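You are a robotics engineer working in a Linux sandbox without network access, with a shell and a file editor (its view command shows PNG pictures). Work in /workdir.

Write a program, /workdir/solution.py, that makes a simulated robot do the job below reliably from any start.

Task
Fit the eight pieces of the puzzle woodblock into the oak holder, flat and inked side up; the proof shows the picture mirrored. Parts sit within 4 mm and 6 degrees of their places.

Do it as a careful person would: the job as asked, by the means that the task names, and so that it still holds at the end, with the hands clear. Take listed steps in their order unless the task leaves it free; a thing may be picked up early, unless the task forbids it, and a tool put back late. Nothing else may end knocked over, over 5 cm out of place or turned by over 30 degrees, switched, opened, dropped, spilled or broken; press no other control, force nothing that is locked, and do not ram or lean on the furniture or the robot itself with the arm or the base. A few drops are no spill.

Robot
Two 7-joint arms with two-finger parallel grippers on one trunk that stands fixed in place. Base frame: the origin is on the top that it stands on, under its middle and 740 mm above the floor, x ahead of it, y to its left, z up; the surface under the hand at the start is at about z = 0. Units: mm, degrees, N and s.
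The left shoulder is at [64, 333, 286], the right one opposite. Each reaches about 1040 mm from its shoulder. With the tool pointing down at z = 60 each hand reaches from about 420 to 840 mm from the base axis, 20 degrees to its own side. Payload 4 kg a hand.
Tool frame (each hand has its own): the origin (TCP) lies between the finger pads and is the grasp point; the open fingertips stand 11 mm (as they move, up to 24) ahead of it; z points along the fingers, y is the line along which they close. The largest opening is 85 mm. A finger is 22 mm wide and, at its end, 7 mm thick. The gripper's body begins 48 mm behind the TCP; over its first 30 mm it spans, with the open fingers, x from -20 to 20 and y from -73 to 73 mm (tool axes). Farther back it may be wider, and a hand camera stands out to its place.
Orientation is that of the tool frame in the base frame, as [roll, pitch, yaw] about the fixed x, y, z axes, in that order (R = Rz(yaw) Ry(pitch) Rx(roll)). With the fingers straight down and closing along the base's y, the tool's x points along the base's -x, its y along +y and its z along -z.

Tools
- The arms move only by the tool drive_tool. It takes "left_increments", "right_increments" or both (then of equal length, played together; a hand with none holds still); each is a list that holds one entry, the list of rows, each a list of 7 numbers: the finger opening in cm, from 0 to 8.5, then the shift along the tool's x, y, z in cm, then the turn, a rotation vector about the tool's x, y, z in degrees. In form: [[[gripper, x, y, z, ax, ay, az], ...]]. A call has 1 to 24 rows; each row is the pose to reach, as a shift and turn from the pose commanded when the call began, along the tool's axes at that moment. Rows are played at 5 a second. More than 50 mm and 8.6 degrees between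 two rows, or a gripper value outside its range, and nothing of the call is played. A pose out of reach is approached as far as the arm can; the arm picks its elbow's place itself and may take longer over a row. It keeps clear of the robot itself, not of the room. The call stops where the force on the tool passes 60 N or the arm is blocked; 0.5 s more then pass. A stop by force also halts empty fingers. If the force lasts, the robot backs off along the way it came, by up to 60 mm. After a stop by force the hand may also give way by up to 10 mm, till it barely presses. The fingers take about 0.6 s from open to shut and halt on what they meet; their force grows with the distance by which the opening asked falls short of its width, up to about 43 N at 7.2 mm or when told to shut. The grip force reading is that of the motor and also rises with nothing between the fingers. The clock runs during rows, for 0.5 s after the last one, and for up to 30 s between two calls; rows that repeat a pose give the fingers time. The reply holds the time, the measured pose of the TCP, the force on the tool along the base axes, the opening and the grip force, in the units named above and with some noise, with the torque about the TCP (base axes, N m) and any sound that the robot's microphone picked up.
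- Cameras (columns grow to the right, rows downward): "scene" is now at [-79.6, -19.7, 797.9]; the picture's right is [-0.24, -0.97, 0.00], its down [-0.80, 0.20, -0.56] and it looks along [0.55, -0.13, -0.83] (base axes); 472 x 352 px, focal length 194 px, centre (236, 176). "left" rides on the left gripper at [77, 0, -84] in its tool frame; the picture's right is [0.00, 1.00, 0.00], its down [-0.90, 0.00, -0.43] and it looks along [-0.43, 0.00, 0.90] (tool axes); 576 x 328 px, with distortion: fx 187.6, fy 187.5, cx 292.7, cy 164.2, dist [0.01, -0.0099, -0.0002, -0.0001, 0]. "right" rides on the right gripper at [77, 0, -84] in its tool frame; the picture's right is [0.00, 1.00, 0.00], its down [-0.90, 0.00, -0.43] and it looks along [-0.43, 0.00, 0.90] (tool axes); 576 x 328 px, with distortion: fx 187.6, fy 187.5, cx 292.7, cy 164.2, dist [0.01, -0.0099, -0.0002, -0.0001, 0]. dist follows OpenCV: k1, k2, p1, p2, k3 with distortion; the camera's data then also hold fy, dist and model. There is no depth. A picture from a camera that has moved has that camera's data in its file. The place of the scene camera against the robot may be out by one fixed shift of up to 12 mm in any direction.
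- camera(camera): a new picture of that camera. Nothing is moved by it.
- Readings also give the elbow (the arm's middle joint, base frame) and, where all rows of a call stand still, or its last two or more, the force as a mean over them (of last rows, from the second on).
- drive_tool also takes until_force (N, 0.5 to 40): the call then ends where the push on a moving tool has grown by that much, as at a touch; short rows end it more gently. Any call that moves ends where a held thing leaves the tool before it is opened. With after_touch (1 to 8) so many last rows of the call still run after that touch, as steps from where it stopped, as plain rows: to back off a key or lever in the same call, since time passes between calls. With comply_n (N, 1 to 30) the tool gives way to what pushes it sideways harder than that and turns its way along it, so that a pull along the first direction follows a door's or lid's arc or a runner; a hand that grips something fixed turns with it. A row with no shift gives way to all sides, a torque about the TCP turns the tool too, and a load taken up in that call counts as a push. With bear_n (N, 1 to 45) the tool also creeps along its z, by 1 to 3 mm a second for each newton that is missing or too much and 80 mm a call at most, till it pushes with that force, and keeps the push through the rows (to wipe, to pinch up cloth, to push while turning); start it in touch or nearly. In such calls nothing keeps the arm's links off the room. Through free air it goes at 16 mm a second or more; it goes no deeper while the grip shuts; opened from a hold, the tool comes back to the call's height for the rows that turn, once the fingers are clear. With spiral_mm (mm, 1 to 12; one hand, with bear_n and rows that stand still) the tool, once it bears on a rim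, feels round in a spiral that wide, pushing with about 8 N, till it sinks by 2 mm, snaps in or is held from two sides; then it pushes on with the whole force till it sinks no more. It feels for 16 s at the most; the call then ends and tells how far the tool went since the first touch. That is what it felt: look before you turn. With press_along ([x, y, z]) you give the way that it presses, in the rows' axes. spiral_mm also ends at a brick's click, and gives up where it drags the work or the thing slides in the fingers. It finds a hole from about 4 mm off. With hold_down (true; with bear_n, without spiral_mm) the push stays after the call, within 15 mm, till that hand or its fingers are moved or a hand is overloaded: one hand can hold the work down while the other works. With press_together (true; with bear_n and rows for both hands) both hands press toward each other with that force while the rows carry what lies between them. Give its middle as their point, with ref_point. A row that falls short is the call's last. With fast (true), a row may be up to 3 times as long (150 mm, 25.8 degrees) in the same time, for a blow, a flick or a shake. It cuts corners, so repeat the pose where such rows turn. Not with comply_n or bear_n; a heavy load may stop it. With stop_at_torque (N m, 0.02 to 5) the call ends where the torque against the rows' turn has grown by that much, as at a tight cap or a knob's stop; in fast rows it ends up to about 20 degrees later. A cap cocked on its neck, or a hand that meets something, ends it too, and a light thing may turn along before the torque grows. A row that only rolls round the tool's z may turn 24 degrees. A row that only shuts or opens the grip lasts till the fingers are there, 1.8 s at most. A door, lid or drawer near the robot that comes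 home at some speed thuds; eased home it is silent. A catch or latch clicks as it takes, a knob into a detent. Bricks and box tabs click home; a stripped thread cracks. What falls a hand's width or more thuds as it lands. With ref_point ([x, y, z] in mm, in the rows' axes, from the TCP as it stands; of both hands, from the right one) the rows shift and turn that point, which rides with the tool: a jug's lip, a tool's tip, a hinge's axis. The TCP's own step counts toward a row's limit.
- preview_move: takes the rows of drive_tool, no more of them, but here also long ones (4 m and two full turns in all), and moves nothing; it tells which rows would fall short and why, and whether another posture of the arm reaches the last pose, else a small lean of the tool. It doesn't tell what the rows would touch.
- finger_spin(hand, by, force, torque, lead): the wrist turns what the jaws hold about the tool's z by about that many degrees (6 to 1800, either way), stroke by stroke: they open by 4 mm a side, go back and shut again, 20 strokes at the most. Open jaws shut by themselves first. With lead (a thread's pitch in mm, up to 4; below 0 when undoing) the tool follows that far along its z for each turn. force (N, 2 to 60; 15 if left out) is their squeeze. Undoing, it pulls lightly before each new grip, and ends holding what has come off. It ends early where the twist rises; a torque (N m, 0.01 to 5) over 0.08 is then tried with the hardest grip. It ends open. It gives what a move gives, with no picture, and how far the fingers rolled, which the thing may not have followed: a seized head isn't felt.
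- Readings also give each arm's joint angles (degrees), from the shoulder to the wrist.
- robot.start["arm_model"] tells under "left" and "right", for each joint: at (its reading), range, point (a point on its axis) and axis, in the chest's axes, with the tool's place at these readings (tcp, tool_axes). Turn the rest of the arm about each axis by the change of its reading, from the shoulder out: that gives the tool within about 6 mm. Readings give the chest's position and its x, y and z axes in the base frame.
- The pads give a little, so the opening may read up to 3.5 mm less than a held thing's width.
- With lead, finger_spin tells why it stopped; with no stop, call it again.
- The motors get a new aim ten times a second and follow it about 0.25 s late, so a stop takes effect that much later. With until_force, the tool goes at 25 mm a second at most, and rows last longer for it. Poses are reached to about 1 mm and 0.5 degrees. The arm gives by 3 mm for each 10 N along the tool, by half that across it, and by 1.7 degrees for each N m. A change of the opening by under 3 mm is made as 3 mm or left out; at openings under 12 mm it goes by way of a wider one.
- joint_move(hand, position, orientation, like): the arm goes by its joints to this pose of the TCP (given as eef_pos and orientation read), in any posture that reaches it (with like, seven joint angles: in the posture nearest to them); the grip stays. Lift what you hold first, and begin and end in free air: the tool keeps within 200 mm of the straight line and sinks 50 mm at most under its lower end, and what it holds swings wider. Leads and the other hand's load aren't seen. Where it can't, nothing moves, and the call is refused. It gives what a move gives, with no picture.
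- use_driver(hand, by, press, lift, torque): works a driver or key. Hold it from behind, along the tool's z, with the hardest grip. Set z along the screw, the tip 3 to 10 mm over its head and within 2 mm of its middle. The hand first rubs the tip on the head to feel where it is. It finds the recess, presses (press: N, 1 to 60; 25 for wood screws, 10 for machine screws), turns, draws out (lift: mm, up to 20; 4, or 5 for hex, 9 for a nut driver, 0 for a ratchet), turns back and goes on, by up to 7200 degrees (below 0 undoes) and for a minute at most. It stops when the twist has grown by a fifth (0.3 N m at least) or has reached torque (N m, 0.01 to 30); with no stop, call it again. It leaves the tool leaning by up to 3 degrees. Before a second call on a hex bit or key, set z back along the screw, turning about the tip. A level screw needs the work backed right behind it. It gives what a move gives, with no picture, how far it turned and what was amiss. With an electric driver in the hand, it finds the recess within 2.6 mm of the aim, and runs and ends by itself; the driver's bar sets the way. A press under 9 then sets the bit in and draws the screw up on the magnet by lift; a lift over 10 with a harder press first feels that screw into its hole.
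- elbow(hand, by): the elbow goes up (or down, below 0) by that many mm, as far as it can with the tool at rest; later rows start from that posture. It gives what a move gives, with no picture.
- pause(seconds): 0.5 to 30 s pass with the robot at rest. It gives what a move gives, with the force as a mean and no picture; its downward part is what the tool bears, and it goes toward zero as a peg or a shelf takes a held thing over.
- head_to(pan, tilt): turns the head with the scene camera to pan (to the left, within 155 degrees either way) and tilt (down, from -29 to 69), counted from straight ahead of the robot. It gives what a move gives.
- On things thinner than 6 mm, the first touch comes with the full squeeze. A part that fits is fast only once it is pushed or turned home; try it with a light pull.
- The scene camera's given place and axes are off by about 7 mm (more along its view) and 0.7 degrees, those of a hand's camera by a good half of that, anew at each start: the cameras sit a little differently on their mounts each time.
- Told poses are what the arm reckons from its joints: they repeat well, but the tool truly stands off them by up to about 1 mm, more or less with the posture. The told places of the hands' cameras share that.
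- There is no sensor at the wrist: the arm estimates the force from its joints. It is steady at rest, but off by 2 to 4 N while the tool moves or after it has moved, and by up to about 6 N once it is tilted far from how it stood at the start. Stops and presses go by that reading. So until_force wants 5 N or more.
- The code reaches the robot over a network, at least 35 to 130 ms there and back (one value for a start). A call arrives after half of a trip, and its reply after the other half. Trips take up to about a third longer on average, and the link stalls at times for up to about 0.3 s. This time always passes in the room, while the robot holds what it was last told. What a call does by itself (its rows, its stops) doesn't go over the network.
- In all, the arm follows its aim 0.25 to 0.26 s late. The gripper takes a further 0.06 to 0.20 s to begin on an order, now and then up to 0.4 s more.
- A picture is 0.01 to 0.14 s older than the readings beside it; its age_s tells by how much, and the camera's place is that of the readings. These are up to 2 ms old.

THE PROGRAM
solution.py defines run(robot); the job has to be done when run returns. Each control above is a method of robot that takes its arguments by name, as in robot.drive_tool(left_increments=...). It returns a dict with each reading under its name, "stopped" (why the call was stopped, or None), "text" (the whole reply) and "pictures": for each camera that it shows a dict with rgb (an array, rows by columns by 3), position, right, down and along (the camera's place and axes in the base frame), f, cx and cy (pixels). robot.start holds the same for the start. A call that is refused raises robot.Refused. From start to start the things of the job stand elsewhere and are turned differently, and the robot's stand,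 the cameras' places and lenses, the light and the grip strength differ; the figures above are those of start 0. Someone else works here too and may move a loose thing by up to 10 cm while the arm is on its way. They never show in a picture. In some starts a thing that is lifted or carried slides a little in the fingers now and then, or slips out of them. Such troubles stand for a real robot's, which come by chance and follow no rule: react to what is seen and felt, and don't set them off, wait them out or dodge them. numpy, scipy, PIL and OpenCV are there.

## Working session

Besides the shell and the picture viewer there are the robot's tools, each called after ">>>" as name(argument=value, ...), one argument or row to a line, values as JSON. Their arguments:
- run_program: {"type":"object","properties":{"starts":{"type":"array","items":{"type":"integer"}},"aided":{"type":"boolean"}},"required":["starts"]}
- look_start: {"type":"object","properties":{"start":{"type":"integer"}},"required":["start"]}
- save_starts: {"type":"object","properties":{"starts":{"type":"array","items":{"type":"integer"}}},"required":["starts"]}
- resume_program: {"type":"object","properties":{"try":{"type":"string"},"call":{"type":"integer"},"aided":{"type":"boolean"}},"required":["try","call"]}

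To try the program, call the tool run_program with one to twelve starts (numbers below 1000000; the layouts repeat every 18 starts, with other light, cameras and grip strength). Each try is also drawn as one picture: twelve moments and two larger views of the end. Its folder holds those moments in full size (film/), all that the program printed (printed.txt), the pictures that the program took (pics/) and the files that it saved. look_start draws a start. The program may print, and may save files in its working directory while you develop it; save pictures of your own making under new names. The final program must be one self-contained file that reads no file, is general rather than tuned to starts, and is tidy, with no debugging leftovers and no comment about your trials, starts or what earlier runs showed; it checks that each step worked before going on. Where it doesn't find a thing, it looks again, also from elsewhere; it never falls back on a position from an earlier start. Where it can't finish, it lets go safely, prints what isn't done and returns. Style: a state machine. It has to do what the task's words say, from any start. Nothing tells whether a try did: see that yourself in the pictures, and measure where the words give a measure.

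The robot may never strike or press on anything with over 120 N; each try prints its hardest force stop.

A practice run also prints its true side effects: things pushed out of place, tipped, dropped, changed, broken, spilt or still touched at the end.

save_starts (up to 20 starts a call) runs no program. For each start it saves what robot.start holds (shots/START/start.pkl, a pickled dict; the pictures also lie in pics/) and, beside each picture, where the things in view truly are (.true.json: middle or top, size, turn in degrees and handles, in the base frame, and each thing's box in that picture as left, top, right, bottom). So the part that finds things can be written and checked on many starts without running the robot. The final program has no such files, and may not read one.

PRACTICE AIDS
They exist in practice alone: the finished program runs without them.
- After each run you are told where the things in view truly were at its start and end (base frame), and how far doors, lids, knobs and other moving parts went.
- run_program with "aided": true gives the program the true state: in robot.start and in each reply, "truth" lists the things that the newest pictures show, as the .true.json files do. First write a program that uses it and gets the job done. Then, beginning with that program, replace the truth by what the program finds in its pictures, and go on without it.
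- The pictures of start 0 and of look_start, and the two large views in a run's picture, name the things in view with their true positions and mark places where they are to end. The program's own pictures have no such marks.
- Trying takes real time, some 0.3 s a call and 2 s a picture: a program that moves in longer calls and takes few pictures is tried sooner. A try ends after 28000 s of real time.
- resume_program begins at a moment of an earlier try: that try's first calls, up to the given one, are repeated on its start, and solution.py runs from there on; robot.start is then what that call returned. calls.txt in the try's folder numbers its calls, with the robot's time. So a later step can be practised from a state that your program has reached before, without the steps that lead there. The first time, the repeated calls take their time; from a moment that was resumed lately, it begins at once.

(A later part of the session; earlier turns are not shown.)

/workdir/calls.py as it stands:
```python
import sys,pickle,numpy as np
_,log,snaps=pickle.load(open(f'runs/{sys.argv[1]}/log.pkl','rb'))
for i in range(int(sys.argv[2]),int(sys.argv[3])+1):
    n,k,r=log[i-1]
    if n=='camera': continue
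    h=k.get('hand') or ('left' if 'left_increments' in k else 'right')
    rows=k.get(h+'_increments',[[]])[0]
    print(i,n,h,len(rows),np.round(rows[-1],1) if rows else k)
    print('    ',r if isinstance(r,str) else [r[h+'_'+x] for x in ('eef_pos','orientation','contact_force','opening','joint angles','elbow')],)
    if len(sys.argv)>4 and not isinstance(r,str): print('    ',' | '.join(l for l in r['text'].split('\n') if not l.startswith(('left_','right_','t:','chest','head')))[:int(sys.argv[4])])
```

```bash
cd /workdir && python calls.py 031_start75 276 292 300; cat src/00_head.py; cat build.sh
```

```text
277 drive_tool right 3 [ 5.2 -0.  -0.   2.3  0.4  0.   0.7]
     [[476.3, -289.8, 58.3], [179.9, 29.7, -168.9], [-2.0, 2.0, 0.2], 52.1, [23.1, 35.0, 28.5, 141.0, -138.1, 30.4, -35.4], [286.9, -239.9, 629.1]]
     right joints allow a turn about the tool's z of: [180.0, -250.0]
278 drive_tool right 6 [ 5.2 -0.   0.   2.2  0.  -0.  -0. ]
     [[487.7, -287.6, 39.1], [179.9, 29.7, -168.9], [-1.3, 0.7, 1.6], 52.1, [23.4, 39.6, 28.6, 139.4, -140.1, 33.3, -35.0], [311.0, -227.9, 608.1]]
     right joints allow a turn about the tool's z of: [180.0, -270.0]
280 drive_tool right 1 [ 0.  0.  0. -0.  0. -0. -0.]
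     [[487.6, -287.5, 39.4], [179.9, 29.7, -168.9], [-1.0, 0.8, 1.7], 33.8, [23.4, 39.5, 28.6, 139.4, -140.1, 33.2, -35.0], [310.0, -227.9, 608.9]]
     right joints allow a turn about the tool's z of: [180.0, -270.0]
281 drive_tool right 6 [ 0.  -1.7 -0.  -3.   0.  -0.  -0. ]
     [[487.1, -287.8, 74.2], [179.9, 29.7, -168.9], [-0.6, 2.1, 0.6], 33.8, [22.1, 31.6, 26.2, 138.6, -134.4, 24.9, -39.3], [268.8, -251.9, 642.9]]
     right joints allow a turn about the tool's z of: [180.0, -250.0]
283 drive_tool right 23 [   0.    -3.4    2.8   -9.6  -36.3   13.4 -135.5]
     [[463.6, -263.4, 174.7], [-180.0, 0.1, -29.6], [-1.1, -0.3, -1.1], 33.8, [-36.3, 50.5, -82.2, 103.6, -127.9, -75.4, 91.0], [312.0, -529.0, 558.0]]
     right joints allow a turn about the tool's z of: [310.0, -100.0]
284 drive_tool right 23 [   0.    -3.5   -1.    -0.    -0.     0.  -168.8]
     [[445.7, -244.5, 174.0], [180.0, 0.0, 82.2], [-0.4, -0.6, 0.1], 33.8, [-25.0, 84.2, -120.8, 106.6, -105.7, -117.4, 175.2], [433.1, -520.0, 332.9]]
     right hand out of reach, approached as far as the arm can: row 16 (row 16: joint 6, 7 at its end (1 is at the shoulder); short by 0.0 mm and 6.0 degrees) | right joints allow a turn about the tool's z of: [360.0, 0.0]
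285 drive_tool right 8 [  0.    0.5   0.   10.   -5.8 -29.2 -21.5]
     [[444.9, -244.5, 174.4], [180.0, 0.0, 82.7], [-0.1, -0.2, -0.2], 33.8, [-25.0, 84.2, -120.9, 106.7, -105.9, -117.4, 175.5], [431.9, -520.0, 333.9]]
     right hand out of reach, approached as far as the arm can: row 1 (row 1: joint 6, 7 at its end (1 is at the shoulder); short by 1.0 mm and 7.0 degrees) | right joints allow a turn about the tool's z of: [360.0, 0.0]
286 drive_tool right 3 [ 0. -0.  0. -0. -0.  0. -0.]
     [[445.0, -244.5, 174.4], [180.0, 0.0, 82.7], [-0.2, -0.1, -0.2], 33.8, [-25.0, 84.2, -120.9, 106.7, -105.9, -117.4, 175.5], [431.9, -520.0, 333.9]]
     right joints allow a turn about the tool's z of: [360.0, 0.0]
287 drive_tool right 1 [ 0.  0.  0.  0.  0. -0.  0.]
     [[445.0, -244.5, 174.4], [180.0, 0.0, 82.7], [-0.2, -0.2, -0.2], 33.8, [-25.0, 84.2, -120.9, 106.7, -105.9, -117.4, 175.5], [431.9, -520.0, 333.9]]
     right joints allow a turn about the tool's z of: [360.0, 0.0]
288 drive_tool right 2 [ 0.  0.  0.  0.  0. -0.  0.]
     [[445.0, -244.5, 174.4], [180.0, 0.0, 82.7], [-0.3, -0.3, -0.2], 33.8, [-25.0, 84.2, -120.9, 106.7, -105.9, -117.4, 175.5], [431.9, -520.0, 333.9]]
     right joints allow a turn about the tool's z of: [360.0, 0.0]
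289 drive_tool right 5 [  0.    0.6  -1.   10.   -0.1 -29.6   0. ]
     [[436.1, -236.5, 74.7], [179.9, 29.6, 82.5], [-1.1, 0.9, -0.6], 33.8, [-7.2, 72.9, -78.1, 100.8, -108.7, -105.1, 172.7], [456.0, -391.0, 416.0]]
     right joints allow a turn about the tool's z of: [360.0, 0.0]
290 elbow right 0 {'hand': 'right', 'by': 183.09058074464906}
     [[435.9, -236.5, 74.6], [-180.0, 29.6, 82.5], [0.3, 0.5, -0.2], 33.8, [-6.3, 68.8, -72.9, 100.8, -111.6, -99.8, 174.8], [446.9, -383.1, 444.0]]
     right hand out of reach, approached as far as the arm can: row 1
291 drive_tool right 12 [ 0.   2.3 -0.   4.   0.   0.  -0. ]
     [[435.6, -235.9, 39.7], [-180.0, 29.6, 82.6], [-1.9, 1.2, 0.6], 33.8, [-5.4, 71.8, -69.9, 101.4, -108.7, -96.9, 173.4], [454.9, -377.0, 422.9]]
     right joints allow a turn about the tool's z of: [360.0, 0.0] | stopped in row 11 (right hand): the force on the tool changed by as much as was asked; the commanded pose now lies on the row's line, as far along as the tool got
292 drive_tool right 1 [ 4.3  0.  -0.   0.   0.   0.  -0. ]
     [[435.7, -236.1, 39.7], [-180.0, 29.6, 82.5], [-1.6, 0.4, -0.3], 43.3, [-5.5, 71.8, -69.9, 101.4, -108.7, -96.9, 173.4], [454.9, -377.0, 422.9]]
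     right joints allow a turn about the tool's z of: [360.0, 0.0]
"""Fits the eight pieces of the puzzle woodblock into the oak holder.

The head camera finds the holder, the work board, the proof and, roughly, the pieces. The hand
cameras fit the known outlines to the edges in their pictures, which gives each piece's pose on
the board, in the fingers and in the holder. Pieces go in where they have the most room. The shut
fingertips then press on each, feel that it lies flat and slide it outward against its neighbours,
so that the last one has all the slack to itself. A piece that has moved or slipped is looked for
anew; one that has tumbled or lies wedged is first laid on the board, inked side up.
"""

import contextlib
import itertools
import math
from collections import namedtuple
from enum import Enum, auto

import cv2
import numpy as np
from scipy import ndimage, optimize
from scipy.spatial.transform import Rotation

# Heights above the table and sizes, in mm.
BOARD_Z, FLOOR_Z, RIM_Z, THICKNESS = 9.0, 14.0, 23.0, 18.0
SEATED_Z = FLOOR_Z + THICKNESS
HOLDER_SIZE, OPENING_SIZE = (216, 166), (181, 131)
MATCH_STEP = 2.5
EDGE_SWELL = 0.5

# Hue at a saturation of 0.7, its spread, its rise with the saturation; the least saturation under a
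# sheen and without one, the most saturation, the least brightness.
COLOURS = {
    "yellow": (56, 15, 0, 0.42, 0.45, 1.01, 0.26),
    "orange": (19.7, 6.8, 16, 0.42, 0.55, 1.01, 0.35),
    "red": (4, 11, 25, 0.26, 0.47, 1.01, 0.16),
    "pink": (344, 16, 0, 0.15, 0.2, 0.47, 0.25),
    "purple": (272, 24, 0, 0.18, 0.25, 1.01, 0.11),
    "blue": (225, 14, 0, 0.28, 0.38, 1.01, 0.11),
    "teal": (181, 15, 0, 0.22, 0.35, 1.01, 0.12),
    "green": (119, 28, 0, 0.16, 0.25, 1.01, 0.12),
    "oak": (33, 6, 0, 0.46, 0.46, 0.85, 0.25),
    "bare": (31, 6.5, 0, 0.4, 0.4, 0.75, 0.15),
    "wood": (33, 14, 0, 0.15, 0.15, 0.46, 0.3),
}
# How far over-exposure raises a hue, in degrees.
GLARE_DRIFT = {"orange": 8, "yellow": 4}

cd /workdir; cat src/00_head.py src/05_outlines.py src/[1-8]*.py > core.py; cat core.py src/90_dev.py > dev.py
if [ "$1" = clean ]; then cp core.py solution.py; else cp dev.py solution.py; fi
```

```bash
cd /workdir && cut -c1-160 src/05_outlines.py | head -14; cat src/10_geometry.py src/20_vision.py
```

```text
# The puzzle's outlines as they lie in the holder (x to the right, y to the top of the picture), in 0.1 mm.
OUTLINES = {
    "red": "-892,-265 -895,-274 -895,-288 -895,-593 -896,-613 -894,-622 -891,-631 -886,-638 -878,-643 -863,-645 "
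           "-29,-645 -19,-644 -11,-640 -2,-630 -3,-617 -15,-602 -37,-583 -143,-499 -192,-465 -312,-392 -342,-376 "
           "-379,-359 -476,-320 -518,-306 -609,-280 -698,-263 -752,-256 -832,-250 -867,-248 -876,-249 -885,-254 "
           "-888,-257",
    "blue": "-252,-398 -251,-409 -250,-413 -243,-421 -167,-470 -122,-502 -33,-573 43,-639 51,-644 61,-645 "
            "856,-645 876,-643 885,-638 892,-630 895,-620 895,-395 893,-385 888,-376 882,-367 873,-362 868,-361 "
            "732,-400 703,-407 669,-412 614,-417 584,-419 554,-418 504,-413 397,-392 229,-343 205,-337 106,-321 "
            "81,-319 56,-318 -23,-324 -63,-331 -97,-338 -193,-365 -241,-382 -248,-389",
    "yellow": "-131,625 -140,637 -148,642 -157,644 -852,645 -872,643 -881,639 -885,637 -891,629 -894,620 -895,605 "
              "-895,255 -894,245 -890,236 -888,232 -880,227 -870,227 -860,232 -796,288 -769,309 -714,344 -678,363 "
              "-650,373 -621,380 -591,383 -561,383 -531,378 -502,370 -465,354 -429,335 -396,313 -360,286 -248,185 "
              "-244,183 -234,180 -229,181 -225,183 -218,189 -216,194 -210,243 -202,277 -191,305 -176,332 -156,360 "


# ---------------------------------------------------------------- geometry

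def rigid(shift=(0, 0, 0), turn=(0, 0, 0)):
    """A 4x4 pose from a shift (mm) and a rotation vector (degrees)."""
    pose = np.eye(4)
    pose[:3, :3] = cv2.Rodrigues(np.radians(np.array(turn, float)))[0]
    pose[:3, 3] = shift
    return pose


def level(x, y, z, yaw):
    return rigid((x, y, z), (0, 0, yaw))


def inverse(pose):
    return np.linalg.inv(pose)


def carry_points(pose, points):
    return np.asarray(points, float) @ pose[:3, :3].T + pose[:3, 3]


def turn_of(matrix):
    return Rotation.from_matrix(matrix[:3, :3]).as_rotvec(degrees=True)


def yaw_of(pose):
    return math.degrees(math.atan2(pose[1, 0] - pose[0, 1], pose[0, 0] + pose[1, 1]))


def tilt_of(pose):
    return math.degrees(math.acos(min(1.0, pose[2, 2])))


def levelled(pose, height=None):
    return level(pose[0, 3], pose[1, 3], pose[2, 3] if height is None else height, yaw_of(pose))


def raised(pose, by):
    return rigid((0, 0, by)) @ pose


def wrap(angle):
    return (angle + 180) % 360 - 180


def solid(points, z=0.0):
    return np.column_stack([points, np.full(len(points), z)])


def rectangle(width, height):
    return np.array([(-1, -1), (1, -1), (1, 1), (-1, 1)]) * (width / 2, height / 2)


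def resample(polygon, step):
    ring = np.vstack([polygon, polygon[:1]])
    along = np.r_[0, np.cumsum(np.linalg.norm(np.diff(ring, axis=0), axis=1))]
    at = np.linspace(0, along[-1], int(along[-1] / step), endpoint=False)
    return np.column_stack([np.interp(at, along, ring[:, 0]), np.interp(at, along, ring[:, 1])])


class Shape:
    """A flat-topped thing. Its frame lies in the middle of its top face, with z up."""

    GRID, REACH = 0.25, 125

    def __init__(self, colour, outline, thickness, hole=None):
        moments = cv2.moments(np.float32(outline))
        self.colour, self.thickness, self.hollow = colour, thickness, hole is not None
        self.home = np.array([moments["m10"], moments["m01"]]) / moments["m00"]
        self.outline = np.array(outline, float) - self.home
        self.radius = np.linalg.norm(self.outline, axis=1).max()
        rings = [(self.outline, thickness)]
        if self.hollow:
            rings.append((hole[::-1] - self.home, RIM_Z - FLOOR_Z))

        points, normals, walls, smooth = [], [], [], []
        for ring, wall in rings:
            samples = resample(ring, 2.5 if self.hollow else 1.5)
            before, after = samples - np.roll(samples, 1, 0), np.roll(samples, -1, 0) - samples
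            tangent = (before + after) / np.linalg.norm(before + after, axis=1)[:, None]
            points.append(samples)
            normals.append(np.column_stack([tangent[:, 1], -tangent[:, 0]]))
            walls.append(np.full(len(samples), float(wall)))
            smooth.append((np.roll(tangent, 1, 0) * np.roll(tangent, -1, 0)).sum(1) > 0.9)
        self.points, self.normals = solid(np.vstack(points)), solid(np.vstack(normals))
        self.walls, self.smooth = np.concatenate(walls), np.concatenate(smooth)

        size = int(2 * self.REACH / self.GRID) + 1
        filled = np.zeros((size, size), np.uint8)
        cv2.fillPoly(filled, [np.int32(np.round((ring + self.REACH) / self.GRID * 16)) for ring, _ in rings],
                     255, cv2.LINE_8, 4)
        outside = cv2.distanceTransform(255 - filled, cv2.DIST_L2, cv2.DIST_MASK_PRECISE)
        within = cv2.distanceTransform(filled, cv2.DIST_L2, cv2.DIST_MASK_PRECISE)
        self.field = (outside - np.maximum(within - 1, 0)) * self.GRID
        self.area = np.count_nonzero(filled) * self.GRID ** 2
        grid = np.mgrid[-110:110:4, -110:110:4].reshape(2, -1).T
        self.interior = solid(grid[self.distance(grid) < -4])
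        self.stencils = None

    def distance(self, points):
        """Signed distance of points (own frame, seen from above) from the outline; negative inside."""
        flat = np.asarray(points, float)[..., :2]
        near = np.clip(flat, -self.REACH, self.REACH)
        cells = (near + self.REACH) / self.GRID
        found = ndimage.map_coordinates(self.field, [cells[..., 1], cells[..., 0]], order=1, mode="nearest")
        return found + np.linalg.norm(flat - near, axis=-1)

    def extent(self, bearing):
        """How far the outline reaches from the middle toward a bearing."""
        return float((self.outline @ level(0, 0, 0, bearing)[:2, 0]).max())

    def templates(self):
        """(yaw, stencil) pairs: positive on the shape, negative in a band round it."""
        if self.stencils is None:
            half = math.ceil((self.radius + 8) / MATCH_STEP)
            axis = np.arange(-half, half + 1) * MATCH_STEP
            grid = solid(np.stack(np.meshgrid(axis, axis), -1).reshape(-1, 2))
            self.stencils = []
            for yaw in range(0, 180 if self.hollow else 360, 5 if self.hollow else 10):
                distance = self.distance(carry_points(level(0, 0, 0, -yaw), grid)).reshape(len(axis), -1)
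                on, off = distance < 0, (distance > 0) & (distance < 8)
                self.stencils.append((yaw, np.float32(on / on.sum() - off / off.sum()) / 2))
        return self.stencils


class Body:
    """A shape at a pose in the base frame."""

    def __init__(self, shape, pose):
        self.shape, self.pose = shape, pose

    @property
    def place(self):
        return self.pose[:3, 3]

    def distance(self, points):
        return self.shape.distance(carry_points(inverse(self.pose), points))

    def top_at(self, points):
        """Height of the top face's plane over or under these points."""
        normal = self.pose[:3, 2]
        return self.place[2] - (np.asarray(points)[..., :2] - self.place[:2]) @ normal[:2] / normal[2]

    def rim(self):
        return carry_points(self.pose, self.shape.points)

    def foot(self):
        return carry_points(self.pose, self.shape.points - (0, 0, self.shape.thickness))

    def lowest(self):
        return float(min(self.rim()[:, 2].min(), self.foot()[:, 2].min()))

    def slices(self):
        """The outline at several depths; together they cover the body in a picture."""
        return [carry_points(self.pose, solid(self.shape.outline, -depth))
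                for depth in np.linspace(0, self.shape.thickness, 7)]


def tip_ahead(opening):
    """How far the fingertips stand ahead of the TCP at this opening."""
    return float(np.interp(opening, (0, 25, 35, 45, 55, 65, 75, 85), (24, 23.9, 23.1, 21.8, 19.9, 17.5, 14.6, 11)))


# ------------------------------------------------------------------ vision

class Lens:
    """What is learnt about one camera: its colour cast and how it sits on its mount."""

    def __init__(self, rgb):
        pixels = cv2.resize(rgb, None, fx=0.25, fy=0.25, interpolation=cv2.INTER_AREA).reshape(-1, 3) + 1.0
        pixels = pixels[(pixels.min(1) > 50) & (pixels.max(1) < 250)]
        tints, cast = np.log(pixels[:, [0, 2]] / pixels[:, 1:2]), np.zeros(2)
        for width in (0.12, 0.08, 0.05, 0.04, 0.04):
            weight = np.exp(-((tints - cast) ** 2).sum(1) / (2 * width ** 2))
            cast = weight @ tints / (weight.sum() + 1e-9)
        self.white = np.float32(np.exp([cast[0], 0, cast[1]]))
        self.pose = np.eye(4)
        self.calibrated = False


class View:
    """One picture with its camera. `pose` is this picture's own small deviation from the told place."""

    def __init__(self, picture, lens, tool=None, opening=85.0):
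        self.lens, self.tool, self.opening, self.pose = lens, tool, opening, np.eye(4)
        self.rgb = np.float32(picture["rgb"]) / lens.white
        self.hsv = cv2.cvtColor(cv2.GaussianBlur(self.rgb, (0, 0), 0.6) / 255, cv2.COLOR_RGB2HSV)
        self.glare = np.interp(np.max(picture["rgb"], axis=2), (200, 245, 253), (0, 0.3, 1))
        self.told = rigid(picture["position"])
        axes = np.column_stack([picture["right"], picture["down"], picture["along"]])
        self.told[:3, :3] = Rotation.from_matrix(axes).as_matrix()
        self.focal = np.array([picture["f"], picture.get("fy", picture["f"])], float)
        self.centre = np.array([picture["cx"], picture["cy"]], float)
        self.warp = np.array(picture.get("dist", np.zeros(5)), float)
        self.masks = {}

    def camera(self):
        return self.told @ self.lens.pose @ self.pose

    def bend(self, flat):
        k1, k2, p1, p2, k3 = self.warp
        x, y = flat[..., 0], flat[..., 1]
        r2 = x * x + y * y
        gain = 1 + r2 * (k1 + r2 * (k2 + r2 * k3))
        return np.stack([x * gain + 2 * p1 * x * y + p2 * (r2 + 2 * x * x),
                         y * gain + p1 * (r2 + 2 * y * y) + 2 * p2 * x * y], -1)

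    def project(self, points):
        """Pixels of points in the base frame; what lies far out of view lands outside the picture."""
        local = carry_points(inverse(self.camera()), points)
        flat = local[..., :2] / np.maximum(local[..., 2:], 1e-3)
        spread = np.maximum(np.linalg.norm(flat, axis=-1, keepdims=True) / 2, 1)
        return self.bend(flat / spread) * self.focal + self.centre

    def ground(self, pixel, height):
        """Where a pixel's ray meets a level plane, or None."""
        bent = (np.array(pixel, float) - self.centre) / self.focal
        flat = bent.copy()
        for _ in range(4):
            flat += bent - self.bend(flat)
        camera = self.camera()
        ray = camera[:3, :3] @ (*flat, 1)
        return camera[:3, 3] + ray * (height - camera[2, 3]) / ray[2] if ray[2] < -0.1 else None

    def mask(self, colour, sheen=True):
        """1 where the colour shows; with sheen, also where a highlight has paled it."""
        if (colour, sheen) not in self.masks:
            hue, spread, rise, palest, dullest, purest, darkest = COLOURS[colour]
            h, s, v = np.moveaxis(self.hsv, -1, 0)
            expected = hue + rise * (s - 0.7) + GLARE_DRIFT.get(colour, 0) * self.glare
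            self.masks[colour, sheen] = np.float32((np.abs(wrap(h - expected)) < spread) & (v > darkest)
                                                   & (s > (palest if sheen else dullest)) & (s < purest))
        return self.masks[colour, sheen]

    def paint(self, image, polygons, value):
        for polygon in polygons:
            cv2.fillPoly(image, [np.int32(np.round(self.project(polygon)))], value)

    def clear(self, covers=()):
        """1 where the picture shows neither the gripper nor one of the covering bodies."""
        hidden = np.zeros(self.rgb.shape[:2], np.uint8)
        shapes = [polygon for body in covers for polygon in body.slices()]
        if self.tool is not None:
            half, tip = self.opening / 2, tip_ahead(self.opening)
            inner = 0.73 * half
            finger = np.array([(half, tip - 2), (half + 7, tip - 2), (half + 7, tip - 11), (half + 12, tip - 11),
                               (half + 12, tip - 37), (half + 31, tip - 42), (half + 35, tip - 50), (85, -70),
                               (0, -70), (0, -48), (min(inner, 22), -48), (inner, tip - 53), (inner, tip - 25)])
            for side in (1, -1):
                shapes.append(carry_points(self.tool, np.column_stack(
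                    [np.full(len(finger), 11), side * finger[:, 0], finger[:, 1]])))
        self.paint(hidden, shapes, 1)
        margin = 7 if self.lens.calibrated else 21
        return np.float32(1 - cv2.dilate(hidden, cv2.getStructuringElement(cv2.MORPH_ELLIPSE, (margin, margin))))

    def evidence(self, colour):
        """+1 where this colour shows, -1 where another does, 0 where the gripper is in the way."""
        return (2 * self.mask(colour) - 1) * self.clear()

    def overhead(self, image, middle, half, height, step):
        """An image of this view, redrawn on a level square: rows along y, columns along x."""
        axis = np.arange(-math.ceil(half / step), math.ceil(half / step) + 1) * step
        x, y = np.meshgrid(middle[0] + axis, middle[1] + axis)
        return sample(image, self.project(np.stack([x, y, np.full_like(x, height)], -1)))


def sample(image, pixels):
    """Bilinear samples at an array (rows, columns, 2) of pixels; 0 outside the image."""
    return cv2.remap(image, np.float32(pixels), None, cv2.INTER_LINEAR, borderValue=0)


class Edges:
    """Where a body's outline truly runs in a view, measured across the outline as it is now posed.

    With a reach (px) the edge is the step in the colour mask; without, it is taken from the
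    blend of the colours on its two sides, to a fraction of a pixel.
    """

    def __init__(self, view, body, clear, reach=0):
        self.view, self.body, shape = view, body, body.shape
        pixels = view.project(body.rim())
        tangents = np.cross((0, 0, 1), shape.normals)
        along = view.project(carry_points(body.pose, shape.points + 0.2 * tangents)) - pixels
        spacing = np.linalg.norm(along, axis=1) + 1e-9
        across = np.column_stack([-along[:, 1], along[:, 0]]) / spacing[:, None]
        feet = view.project(carry_points(body.pose, shape.points - np.outer(shape.walls, (0, 0, 1))))
        wall = ((feet - pixels) * across).sum(1)

        def profile(image, offsets):
            return sample(image, pixels[:, None] + offsets[None, :, None] * across[:, None])

        visible = profile(clear, np.array([-3.0, 0, 3])).min(1) > 0.99
        if reach:
            offsets = np.arange(-reach - 3.0, reach + 3.1, 0.5)
            step = ndimage.correlate1d(profile(view.mask(shape.colour), offsets), [1] * 6 + [0] + [-1] * 6, axis=1) / 6
            step = (step * (1 - 0.3 * np.abs(offsets) / reach) * (profile(clear, offsets) > 0.99))[:, 6:-6]
            shift, weight = offsets[6:-6][step.argmax(1)], np.float32(step.max(1) > 0.4)
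            weight = weight * np.where(shape.hollow & (wall > 2), 0.3, 1)
            self.usable = visible
        else:
            colours = profile(view.rgb, np.arange(-2.75, 2.8, 0.5))
            inner, outer = colours[:, :2].mean(1), colours[:, -2:].mean(1)
            shade = outer / (np.linalg.norm(outer, axis=1, keepdims=True) + 1e-6)
            change = inner - outer
            axis = change - (0.7 if shape.hollow else 0.88) * (change * shade).sum(1, keepdims=True) * shade
            axis /= np.linalg.norm(axis, axis=1, keepdims=True) + 1e-6
            contrast = (change * axis).sum(1) + 1e-6
            share = ((colours - outer[:, None]) * axis[:, None]).sum(2) / contrast[:, None]
            shift = np.clip(share[:, 2:-2], -0.15, 1.15).sum(1) * 0.5 - 2
            ragged = np.abs(np.diff(np.clip(share, -0.1, 1.1), axis=1)).sum(1) - 1
            coloured = profile(view.mask(shape.colour), np.array([-3.0, -2.0])).mean(1) > 0.5
            self.usable = visible & shape.smooth
            weight = (coloured & (ragged < 0.9)) * np.clip((contrast - 8) / 25, 0, 1)
            weight = weight * np.where((wall > 0.3) & (wall < 3.5), 0.3, 1)
        self.across, self.found = across, pixels + shift[:, None] * across
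        self.shift, self.weight = shift, weight * self.usable * np.sqrt(np.minimum(spacing * 4, 1))

    def support(self):
        """Share of the outline in view that an edge in the picture bears out."""
        found = self.shift[self.weight > 0.02]
        swell = np.clip(np.median(found), -EDGE_SWELL, EDGE_SWELL) if len(found) else 0
        return float(np.exp(-((found - swell) / 0.9) ** 2).sum() / max(self.usable.sum(), 20))

    def equations(self):
        """Misfits (px) with their derivatives by the body's pose and by the camera's."""
        rim, camera = self.body.rim(), self.view.camera()
        misfit = ((self.view.project(rim) - self.found) * self.across).sum(1)
        local = carry_points(inverse(camera), rim)
        depth = np.maximum(local[:, 2:], 1)
        slope = np.column_stack([self.across, -(self.across * local[:, :2] / depth).sum(1)])
        slope *= self.view.focal[0] / depth
        pull = slope @ camera[:3, :3].T
        return (misfit, np.hstack([pull, np.radians(np.cross(rim - self.body.place, pull))]),
                -np.hstack([slope, np.radians(np.cross(local, slope))]))


def adjust(pairs, doubts, reaches, covers=(), riders=()):
    """Fits poses to the pictures by their edges; returns the last Edges of each pair.

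    pairs: (view, body) to measure. doubts: for each body, lens or view that may change, the standard
    deviations of its present pose (3 shifts, 3 turns). reaches: the search widths of the rounds.
    riders: bodies that go along with the first one in doubts.
    Each outline may seem a little swollen or shrunk all round, as bright and dark things do.
    """
    slot = {item: slice(6 * i, 6 * i + 6) for i, item in enumerate(doubts)}
    stiffness = 1 / np.concatenate([np.array(doubt, float) for doubt in doubts.values()]) ** 2
    moved, carrier = np.zeros(len(stiffness)), next(iter(doubts))
    clear = [view.clear([c for c in covers if c is not body and c.place[2] > body.place[2] + 4])
             for view, body in pairs]
    for reach in reaches:
        measured = [Edges(view, body, free, reach) for (view, body), free in zip(pairs, clear)]
        noise = 0.5 + 0.4 * reach
        for _ in range(3):
            normal, gradient = np.diag(stiffness), stiffness * moved
            for edges in measured:
                misfit, by_body, by_camera = edges.equations()
                jacobian = np.zeros((len(misfit), len(moved)))
                for item, part in ((edges.body, by_body), (edges.view, by_camera), (edges.view.lens, by_camera)):
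                    if item in slot:
                        jacobian[:, slot[item]] = part
                if edges.body in riders:
                    lever = np.radians(np.cross(edges.body.place - carrier.place, by_body[:, :3]))
                    jacobian[:, :6] = np.hstack([by_body[:, :3], by_body[:, 3:] + lever])
                weight = (edges.weight / noise) ** 2 / (1 + (misfit / (0.7 * noise)) ** 2)
                swell, total = weight @ jacobian, weight.sum() + 1 / EDGE_SWELL ** 2
                normal += jacobian.T @ (jacobian * weight[:, None]) - np.outer(swell, swell) / total
                gradient += jacobian.T @ (misfit * weight) - swell * (misfit @ weight) / total
            change = -np.linalg.solve(normal, gradient)
            moved += change
            for item, part in slot.items():
                shift, turn = change[part][:3], change[part][3:]
                if isinstance(item, Body):
                    motion = rigid(item.place + shift, turn) @ rigid(-item.place)
                    for body in (item, *riders) if item is carrier else (item,):
                        body.pose = motion @ body.pose
                else:
                    item.pose = item.pose @ rigid(shift, turn)
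    return [Edges(view, body, free) for (view, body), free in zip(pairs, clear)]


def matches(view, shape, middle, half, height, count):
    """The best (score, pose) of a level shape within a square, with clearly different yaws."""
    image = view.overhead(view.evidence(shape.colour), middle, half + shape.radius + 12, height, MATCH_STEP)
    found = []
    for yaw, stencil in shape.templates():
        scores = cv2.matchTemplate(image, stencil, cv2.TM_CCORR)
        _, score, _, cell = cv2.minMaxLoc(scores)
        shift = (np.array(cell) - (len(scores) - 1) / 2) * MATCH_STEP
        found.append((score, yaw, level(*(middle[:2] + shift), height, yaw)))
    best = []
    for score, yaw, pose in sorted(found, key=lambda entry: -entry[0]):
        if score > 0.25 and all(abs(wrap(yaw - yaw_of(other))) > 25 for _, other in best):
            best.append((score, pose))
    return [entry for entry in best[:count] if entry[0] > best[0][0] - 0.2]


def merit_of(edges, covers=(), enough=0.4):
    """How well the picture bears out a body's outline and colour, from 0 to 1; so much of the outline must show."""
    view, body, shape = edges.view, edges.body, edges.body.shape
    inside = view.project(carry_points(body.pose, shape.interior))[None]
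    shown = sample(view.clear([c for c in covers if c.place[2] > body.place[2] + 4]), inside) > 0.99
    filled = (sample(view.mask(shape.colour), inside) * shown).sum() / max(shown.sum(), 1)
    seen = edges.usable.sum() / shape.smooth.sum()
    return edges.support() * min(1.0, filled / 0.75) * min(1.0, seen / (0.2 if shape.hollow else enough))


def best_fit(view, shape, guesses, doubt, reaches, enough=0.4):
    """Fits the shape from each guessed pose; returns (merit, body) of the best."""
    best = (0.0, None)
    for guess in guesses:
        body = Body(shape, guess)
        merit = merit_of(*adjust([(view, body)], {body: doubt}, reaches), enough=enough)
        if merit > best[0]:
            best = (merit, body)
    return best


def blobs(view, mask, shape):
    """Places of the mask's patches that are about as large as a piece."""
    count, _, stats, middles = cv2.connectedComponentsWithStats(np.uint8(mask))
    places = []
    for i in range(1, count):
        corners = [view.ground(middles[i] + step, BOARD_Z + THICKNESS) for step in ((0, 0), (1, 0), (0, 1))]
        if stats[i, cv2.CC_STAT_AREA] >= 12 and all(corner is not None for corner in corners):
            pixel = np.linalg.norm(np.cross(corners[1] - corners[0], corners[2] - corners[0]))
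            if 0.2 < stats[i, cv2.CC_STAT_AREA] * pixel / shape.area < 3:
                places.append(corners[0])
    return places
```

```bash
cd /workdir && cat src/30_scene.py src/60_track.py src/65_tumbled.py; ls -ld --time-style=full-iso runs/03* runs/028* | awk '{print $7, $9}'
```

```text
# ------------------------------------------------------------ the workplace

PIECES = {colour: Shape(colour, np.array([pair.split(",") for pair in text.split()], float) / 10, THICKNESS)
          for colour, text in OUTLINES.items()}
HOLDER = Shape("oak", rectangle(*HOLDER_SIZE), RIM_Z - BOARD_Z, rectangle(*OPENING_SIZE))


class Proof:
    """The card that shows the picture mirrored and enlarged. It leans back along its y."""

    SCALE, LEAN, MIDDLE_Z, HALF_WIDTH, HEIGHT, DEPTH = 1.46, math.radians(30), 140, 160, 240, 110

    def __init__(self, pose):
        self.pose = pose

    @classmethod
    def on_card(cls, points):
        x, y = np.asarray(points, float).T
        return np.column_stack([x, y * math.sin(cls.LEAN), cls.MIDDLE_Z + y * math.cos(cls.LEAN)])

    @classmethod
    def find(cls, view, near):
        """Searches for the place where the card's colours fit the picture; None if they fit nowhere."""
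        middle, yaw, score = near[:2], 0, 0
        for half, step, turns, count in ((450, 25, range(0, 360, 20), 4), (30, 5, range(-15, 16, 5), 16)):
            axis = np.arange(-half, half + 1, step)
            places = solid(middle + np.stack(np.meshgrid(axis, axis), -1).reshape(-1, 2))
            scores = np.zeros((len(turns), len(places)))
            for (i, turn), (colour, shape) in itertools.product(enumerate(turns), PIECES.items()):
                spots = shape.interior[np.linspace(0, len(shape.interior) - 1, count).astype(int), :2] + shape.home
                spots = carry_points(level(0, 0, 0, yaw + turn), cls.on_card(spots * (-cls.SCALE, cls.SCALE)))
                shown = sample(view.mask(colour, sheen=False), view.project(places[:, None] + spots))
                scores[i] += shown.mean(1) / len(PIECES)
            i, j = np.unravel_index(scores.argmax(), scores.shape)
            middle, yaw, score = places[j, :2], yaw + turns[i], scores[i, j]
        return cls(level(*middle, 0, yaw)) if score > 0.4 else None

    def corners(self):
        return carry_points(self.pose, self.on_card(rectangle(2 * self.HALF_WIDTH, 2 * self.DEPTH)))

    def distance(self, points):
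        """How far points stay outside the card and its stand."""
        x, y, z = np.moveaxis(carry_points(inverse(self.pose), points), -1, 0)
        before = (z - self.MIDDLE_Z) * math.sin(self.LEAN) - y * math.cos(self.LEAN)
        return np.max([before, np.abs(x) - self.HALF_WIDTH, z - self.HEIGHT, y - self.DEPTH], axis=0)


class Board:
    """The work board: a rectangle of bare wood round the holder."""

    def __init__(self, view, holder):
        step, half = 5, 600
        wood = view.overhead(view.mask("wood"), holder.place, half, BOARD_Z, step)
        wood = cv2.morphologyEx(np.uint8(wood > 0.5), cv2.MORPH_OPEN, np.ones((5, 5), np.uint8))
        cv2.circle(wood, (half // step, half // step), int(HOLDER.radius / step), 1, -1)
        labels = cv2.connectedComponents(wood)[1]
        cells = np.argwhere(labels == labels[half // step, half // step])[:, ::-1]
        points = cells * step - half
        points = points[np.linalg.norm(points, axis=1) > HOLDER.radius + step] + holder.place[:2]
        local = np.vstack([carry_points(inverse(holder.pose), solid(points))[:, :2], HOLDER.outline])
        low, high = np.percentile(local, (0.3, 99.7), axis=0)
        self.pose, self.half = levelled(holder.pose @ rigid((*(low + high) / 2, 0)), BOARD_Z), (high - low) / 2

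    def distance(self, points):
        """How far points lie beyond the board's edge, seen from above; negative on it."""
        return (np.abs(carry_points(inverse(self.pose), points)[..., :2]) - self.half).max(-1)

    def grid(self, step, margin):
        x, y = (np.linspace(-half, half, 1 + round(2 * half / step)) for half in np.maximum(self.half - margin, 0))
        return carry_points(self.pose, solid(np.stack(np.meshgrid(x, y), -1).reshape(-1, 2)))


# ---------------------------------------------------------------- tracking

# How far a pose may be out: three shifts in mm, three turns in degrees.
FLAT = (10, 10, 0.01, 0.01, 0.01, 10)
SNUG = (0.5, 0.5, 0.01, 0.01, 0.01, 0.5)
FREE = (10, 10, 6, 12, 12, 10)
MOUNT_DOUBT = (5, 5, 5, 0.4, 0.4, 0.4)
ARM_DOUBT = (0.3, 0.3, 0.3, 0.1, 0.1, 0.1)
VIEW_DOUBT = (1, 1, 1, 0.25, 0.25, 0.25)

NEAR_REACHES, WIDE_REACHES = (5, 2.5, 0, 0), (12, 8, 5, 3, 1.5, 0, 0)  # px
GOOD_FIT, FAIR_FIT = 0.87, 0.62
HOME, NEAR_HOME = (3.3, 4.5), (25, 20)  # mm, degrees


def tilted_ways(pose, by=14):
    return [pose @ rigid(turn=turn) for turn in ((by, 0, 0), (-by, 0, 0), (0, by, 0), (0, -by, 0))]


def better(*fits):
    return max(fits, key=lambda fit: fit[0])


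def convincing(merit, body):
    """A tilted fit has more ways to be wrong than a level one, so it has to be borne out better."""
    return merit > GOOD_FIT and (tilt_of(body.pose) < 12 or merit > 0.96)


def find_piece(view, shape, place):
    """Searches round a place for the piece, lying level, tilted, or up on others; returns (merit, body)."""
    best = (0.0, None)
    for height, tilt in ((BOARD_Z + THICKNESS, 14), (SEATED_Z + 10, 28)):
        guesses = [pose for _, pose in matches(view, shape, place, 45, height, 3)]
        if guesses and shape.radius < 30:
            guesses = [guesses[0] @ level(0, 0, 0, turn) for turn in range(0, 360, 30)]
        found = best_fit(view, shape, guesses, FREE, WIDE_REACHES)
        if guesses and not convincing(*found):
            start = guesses[0] if found[1] is None else levelled(found[1].pose, height)
            found = better(found, best_fit(view, shape, tilted_ways(start, tilt), FREE, WIDE_REACHES))
        best = better(best, found)
        if convincing(*best):
            break
    return best


def settled(view, work, merit, body):
    """A piece that may well lie level on the board, the table or the holder's floor is taken to lie just so."""
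    for height in (SEATED_Z,) if work.on_holder(body) else (BOARD_Z + THICKNESS, THICKNESS):
        above = body.rim()[:, 2] - height
        if above.min() > -3 and above.max() < (8 if height > THICKNESS else 3):
            flat = best_fit(view, body.shape, [levelled(body.pose, height)], FLAT, (2, 0, 0))
            if flat[0] > (merit - 0.03 if above.max() > 3 else 0):
                return flat[1]
    return body


def sightings(view, shape, work):
    """Places on or near the board that show a piece's colour; the proof's patches are left out."""
    card = np.float32(view.project(work.proof.corners()))
    return [place for place in blobs(view, view.mask(shape.colour, sheen=False), shape)
            if work.board.distance(place) < 140 and cv2.pointPolygonTest(card, view.project(place).tolist(), False) < 0]


def observe(view, work):
    """Brings the loose pieces near the hand up to date, and notes where the others may be."""
    def near(place):
        return np.linalg.norm(place[:2] - view.tool[:2, 3]) < 120 + view.tool[2, 3]

    seen = set()
    for colour, shape in PIECES.items():
        if colour in work.fitted:
            continue
        old, places, best = work.loose.get(colour), sightings(view, shape, work), (0, None)
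        if old is not None and near(old.place):
            best = best_fit(view, shape, [old.pose], FREE, NEAR_REACHES)
        for place in filter(near, places):
            if not convincing(*best):
                best = better(best, find_piece(view, shape, place))
        if best[0] > FAIR_FIT:
            work.loose[colour], work.hints[colour] = settled(view, work, *best), []
            seen.add(colour)
            continue
        if old is not None:
            pixels = view.project(carry_points(old.pose, shape.interior))[None]
            shown = sample(view.clear(), pixels)
            if near(old.place) and shown.mean() > 0.4 and (sample(view.mask(colour), pixels) * shown).mean() < 0.2:
                del work.loose[colour]
        if colour not in work.loose:
            work.hints[colour] = places + work.hints[colour]
    return seen


def turned_like(pose, other):
    """Of the holder's two ways round, the one nearer to the other pose."""
    return pose @ level(0, 0, 0, 180 * (abs(wrap(yaw_of(pose) - yaw_of(other))) > 90))


def find_holder(view, work, covers=()):
    """The holder's pose in a hand's picture, fitted as one block with the pieces in it; None if it doesn't show."""
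    last = work.holder.pose
    doubt = (6, 6, 0.7, 0.3, 0.3, 4) if view.lens.calibrated else (10, 10, 6, 0.3, 0.3, 10)

    def fit(guess, reaches):
        block = [Body(body.shape, guess @ inverse(last) @ body.pose) for body in (work.holder, *work.fitted.values())]
        hiding = [*block[1:], *covers]
        edges = adjust([(view, body) for body in block], {block[0]: doubt}, reaches, hiding, block[1:])
        merit = np.average([merit_of(measured, hiding) for measured in edges],
                           weights=[measured.usable.mean() ** 2 + 1e-6 for measured in edges])
        return merit + 0.15 * (apart(block[0], last) < 4), block[0]

    best = fit(last, (6, 3, 1.5, 0))
    if best[0] < 0.8:
        best = better(best, *(fit(turned_like(pose, last), WIDE_REACHES)
                              for _, pose in matches(view, HOLDER, last[:3, 3], 150, RIM_Z, 2)))
    return levelled(best[1].pose, RIM_Z) if best[0] > FAIR_FIT else None


def shift_holder(work, pose):
    motion = pose @ inverse(work.holder.pose)
    for body in (work.holder, *work.fitted.values()):
        body.pose = motion @ body.pose


def track_holder(view, work, covers=()):
    """Fits the holder and the pieces in it to a hand's picture; False if the holder doesn't show."""
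    fitted = list(work.fitted.values())
    pose = find_holder(view, work, covers)
    if pose is None:
        return False
    shift_holder(work, pose)
    doubts = {view: VIEW_DOUBT, **dict.fromkeys(fitted, SNUG)}
    adjust([(view, body) for body in (work.holder, *fitted)], doubts, (3, 0, 0), [*fitted, *covers])
    return True


def true_tool(view):
    """The tool's pose as the picture's own deviation has it."""
    return view.camera() @ inverse(view.told @ view.lens.pose) @ view.tool


def apart(body, pose):
    """The farthest that a point of a body's outline lies from where it would at this pose."""
    return float(np.linalg.norm(body.rim() - carry_points(pose, body.shape.points), axis=1).max())


def track_held(view, shape, in_hand):
    """The piece in the fingers, or None. Its height and tilt are taken as known unless it has plainly slid."""
    def fit(guesses, doubt, reaches):
        return best_fit(view, shape, guesses, doubt, reaches, enough=0.28)

    guess, steady = true_tool(view) @ in_hand, (3, 3, 0.2, 0.3, 0.3, 3)
    merit, body = better(fit([guess], steady, (0, 0, 0)), fit([guess], steady, (6, 3, 0, 0)))
    if merit < 0.95:
        slid = fit([guess], (3, 3, 3, 3, 3, 3), (6, 3, 0, 0))
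        if max(merit, slid[0]) < GOOD_FIT:
            slid = better(slid, fit([guess, *tilted_ways(guess)], FREE, (20, *WIDE_REACHES)))
        if slid[0] > merit + 0.08:
            merit, body = slid
    return body if merit > FAIR_FIT else None


def examine(views, work):
    """Fits the pieces in the holder, lying flat, to pictures from several sides; returns each one's least support."""
    bodies = list(work.fitted.values())
    doubts = {**dict.fromkeys(views, VIEW_DOUBT), **dict.fromkeys(bodies, FLAT)}
    edges = adjust(list(itertools.product(views, [work.holder, *bodies])), doubts, NEAR_REACHES, bodies)
    return {body.shape.colour: min(measured.support() for measured in edges if measured.body is body)
            for body in bodies}


def strays(view, work, covers=()):
    """The colours of the fitted pieces whose places the picture shows well, but without them."""
    clear = view.clear(covers)
    measured = {colour: Edges(view, body, clear) for colour, body in work.fitted.items()}
    return [colour for colour, edges in measured.items() if edges.usable.mean() > 0.4 and edges.support() < 0.45]


def lies_flat(body):
    return np.abs(body.rim()[:, 2] - SEATED_Z).max() < 3.2


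def in_place(body, holder, within):
    """Whether a piece lies at its place, seen from above, within so many mm and degrees."""
    offset = inverse(holder.pose @ home_of(body.shape)) @ body.pose
    return np.linalg.norm(offset[:2, 3]) < within[0] and abs(yaw_of(offset)) < within[1]


# ---------------------------------------------------------- tumbled pieces

def stray_wood(view, work):
    """+1 where bare wood shows that no known thing accounts for, -1 where none shows, 0 where that can't be told."""
    holder, pieces = work.holder, [*work.fitted.values(), *work.loose.values()]
    known, opening = np.zeros(view.rgb.shape[:2], np.uint8), np.zeros((2, *view.rgb.shape[:2]), np.uint8)
    for image, depth in zip(opening, (0, RIM_Z - FLOOR_Z)):
        view.paint(image, [carry_points(holder.pose, solid(rectangle(*OPENING_SIZE), -depth))], 1)
    view.paint(known, holder.slices(), 1)
    known[opening.all(0)] = 0
    view.paint(known, [polygon for body in pieces for polygon in body.slices()], 1)
    view.paint(known, [body.slices()[0] for body in pieces], 0)
    return view.evidence("bare") * (1 - cv2.dilate(known, np.ones((7, 7), np.uint8)))


def bare_patches(view, work, shape):
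    """Places near the hand where a piece may lie on its side or its face."""
    mask = cv2.morphologyEx(np.uint8(stray_wood(view, work) > 0), cv2.MORPH_OPEN, np.ones((5, 5), np.uint8))
    return [place for place in blobs(view, mask, shape)
            if work.board.distance(place) < 80 and np.linalg.norm(place[:2] - view.tool[:2, 3]) < 170]


def on_edge(bearing):
    """The turn that stands a piece on its edge toward this bearing."""
    return rigid(turn=(90, 0, 0)) @ level(0, 0, 0, -90 - bearing)


def rests(shape):
    """The ways in which a piece may come to rest, as poses of its middle over the ground."""
    extents = np.array([shape.extent(bearing) for bearing in range(360)])
    steady = (extents == ndimage.minimum_filter1d(extents, 31, mode="wrap")) & (extents < 33)
    return ([rigid((0, 0, THICKNESS / 2), (turn, 0, 0)) for turn in (180, 40, -40)]
            + [raised(on_edge(bearing), extents[bearing]) for bearing in np.flatnonzero(steady)])


def fit_tumbled(views, work, shape, place):
    """The piece near a place, posed so that its bare and inked faces cover what the pictures show; or None."""
    grid = np.mgrid[-99:100:3, -99:100:3].reshape(2, -1).T
    face, centred = solid(grid[shape.distance(grid) < 0]), rigid((0, 0, THICKNESS / 2))
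    up = np.tile((0.0, 0.0, 1.0), (len(face), 1))
    depths = np.arange(1.5, THICKNESS, 3)
    spots = np.vstack([face, face - (0, 0, THICKNESS), *(shape.points[::2] - (0, 0, depth) for depth in depths)])
    normals = np.vstack([up, -up, *[shape.normals[::2]] * len(depths)])
    inked = np.arange(len(spots)) < len(face)
    evidence = [(view, cv2.GaussianBlur(view.evidence(shape.colour), (0, 0), 1),
                 cv2.GaussianBlur(stray_wood(view, work), (0, 0), 1.5)) for view in views]

    def votes(middle):
        pose, cast = middle @ centred, []
        points, facing = carry_points(pose, spots), normals @ pose[:3, :3].T
        for view, ink, wood in evidence:
            rays, pixels = view.camera()[:3, 3] - points, view.project(points)[None]
            size = np.maximum((rays * facing).sum(1), 0) / np.linalg.norm(rays, axis=1) ** 3
            cast.append(size * np.where(inked, sample(ink, pixels), sample(wood, pixels))[0])
        return np.concatenate(cast)

    def refined(guess):
        def moved(x):
            return rigid(guess[:3, 3] + x[:3], x[3:]) @ rigid(-guess[:3, 3]) @ guess

        def loss(x):
            return -100 * votes(moved(x)).sum() + 2e-4 * x[2:5] @ x[2:5]

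        return moved(optimize.minimize(loss, np.zeros(6), method="BFGS", options={"eps": 0.3, "maxiter": 30}).x)

    ground = SEATED_Z - 9 if work.beyond_holder(place) < 0 else BOARD_Z
    guesses = [max((level(*place[:2], ground, side + yaw) @ rest for yaw in range(0, 180, 10)),
                   key=lambda guess: votes(guess).sum()) for rest in rests(shape) for side in (0, 180)]
    best = max(map(refined, guesses), key=lambda middle: votes(middle).sum())
    return Body(shape, best @ centred) if votes(best).sum() > 0.7 * np.abs(votes(best)).sum() else None


def tipped(shape, bearing, angle=None):
    """Tips a flat piece up about its foot toward this bearing; by default so little that it falls back."""
    extent = shape.extent(bearing)
    edge = level(0, 0, -THICKNESS, bearing) @ rigid((extent, 0, 0))
    angle = angle or math.degrees(math.atan2(extent, THICKNESS / 2)) - 9
    return edge @ rigid(turn=(0, angle, 0)) @ inverse(edge)


def turning_grasps(body):
    """Grasps with which a piece that stands on its edge or lies on its face can be turned inked side up."""
    shape, grasps = body.shape, []
    if body.pose[2, 2] < -0.7:
        for rank, (offset, turn) in enumerate(FITTING[shape.colour][2]):
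            tips, width = pinch(shape, offset, turn, THICKNESS - 5)
            for end, (flip, lean) in itertools.product((0, 180), ((0, 38), (180, -43))):
                hinge = tipped(shape, turn + end, 90 if shape.extent(turn + end) < 30 else None)
                grasps.append(Grasp(tips @ level(0, 0, 0, end + flip) @ DOWN, width, lean, 0, rank, hinge))
        return grasps
    bearing = math.degrees(math.atan2(-body.pose[2, 1], -body.pose[2, 0]))
    x, _, z = carry_points(on_edge(bearing), shape.points).T
    for offset in range(-45, 46, 15):
        height = z[np.abs(x - offset) < 4].max(initial=-99) + shape.extent(bearing)
        if height > 21:
            above_middle = max(15, height - 13) - shape.extent(bearing)
            tips = inverse(on_edge(bearing)) @ rigid((offset, THICKNESS / 2, above_middle))
            grasps += [Grasp(tips @ level(0, 0, 0, flip), THICKNESS, lean, 0, abs(offset) / 15, tipped(shape, bearing))
                       for flip in (0, 180) for lean in (0, -15, 15, -30, 30)]
    return grasps


def plain_grasps(body):
    """Upright grasps across the piece just as it lies, with which it can only be laid down elsewhere."""
    points = np.vstack([carry_points(body.pose, body.shape.points - (0, 0, depth))
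                        for depth in np.linspace(0, THICKNESS, 7)])
    slant = level(0, 0, 0, -yaw_of(body.pose)) @ rigid(-body.place) @ body.pose
    hinge = raised(slant, -THICKNESS - Body(body.shape, slant).lowest())

    def across(turn, offset):
        frame = level(*points.mean(0)[:2], 0, turn)
        x, y, z = carry_points(inverse(frame), points).T
        y, z = y[np.abs(x - offset) < PAD_HALF], z[np.abs(x - offset) < PAD_HALF]
        if len(y) < 2:
            return frame, math.inf
        widest = min(z[y < y.min() + 2].max(), z[y > y.max() - 2].max())
        return frame @ level(offset, (y.min() + y.max()) / 2, widest, 0), float(np.ptp(y))

    grasps = []
    for offset in range(-60, 61, 10):
        pinches = [across(turn, offset) for turn in range(0, 360, 5)]
        for i, (tips, width) in enumerate(pinches):
            if 14 < width < 66 and width <= pinches[i - 1][1] and width <= pinches[(i + 1) % len(pinches)][1]:
                grasps += [Grasp(inverse(body.pose) @ raised(tips, -depth), width, 0, 0,
                                 20 + width / 15 + abs(offset) / 15 - depth / 2, hinge) for depth in (8, 5.5, 3)]
    return grasps
15:36:40.318254250 runs/028_start54
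15:35:56.802252415 runs/028_start63
15:42:28.446268934 runs/028_start64
15:37:13.534255651 runs/028_start65
15:44:56.142275164 runs/028_start66
15:37:12.578255611 runs/028_start67
15:40:39.790264351 runs/028_start68
15:41:13.474265772 runs/028_start69
15:38:55.374259947 runs/028_start70
15:37:37.698256671 runs/028_start71
16:30:11.702389701 runs/030_start64
16:53:34.682448877 runs/031_start72
16:57:27.114458680 runs/031_start73
16:55:51.334454640 runs/031_start74
17:00:10.890465588 runs/031_start75
16:56:00.034455007 runs/031_start76
16:58:57.778462504 runs/031_start77
16:58:27.570461230 runs/031_start78
16:53:59.202449911 runs/031_start79
16:54:19.562450770 runs/031_start80
```

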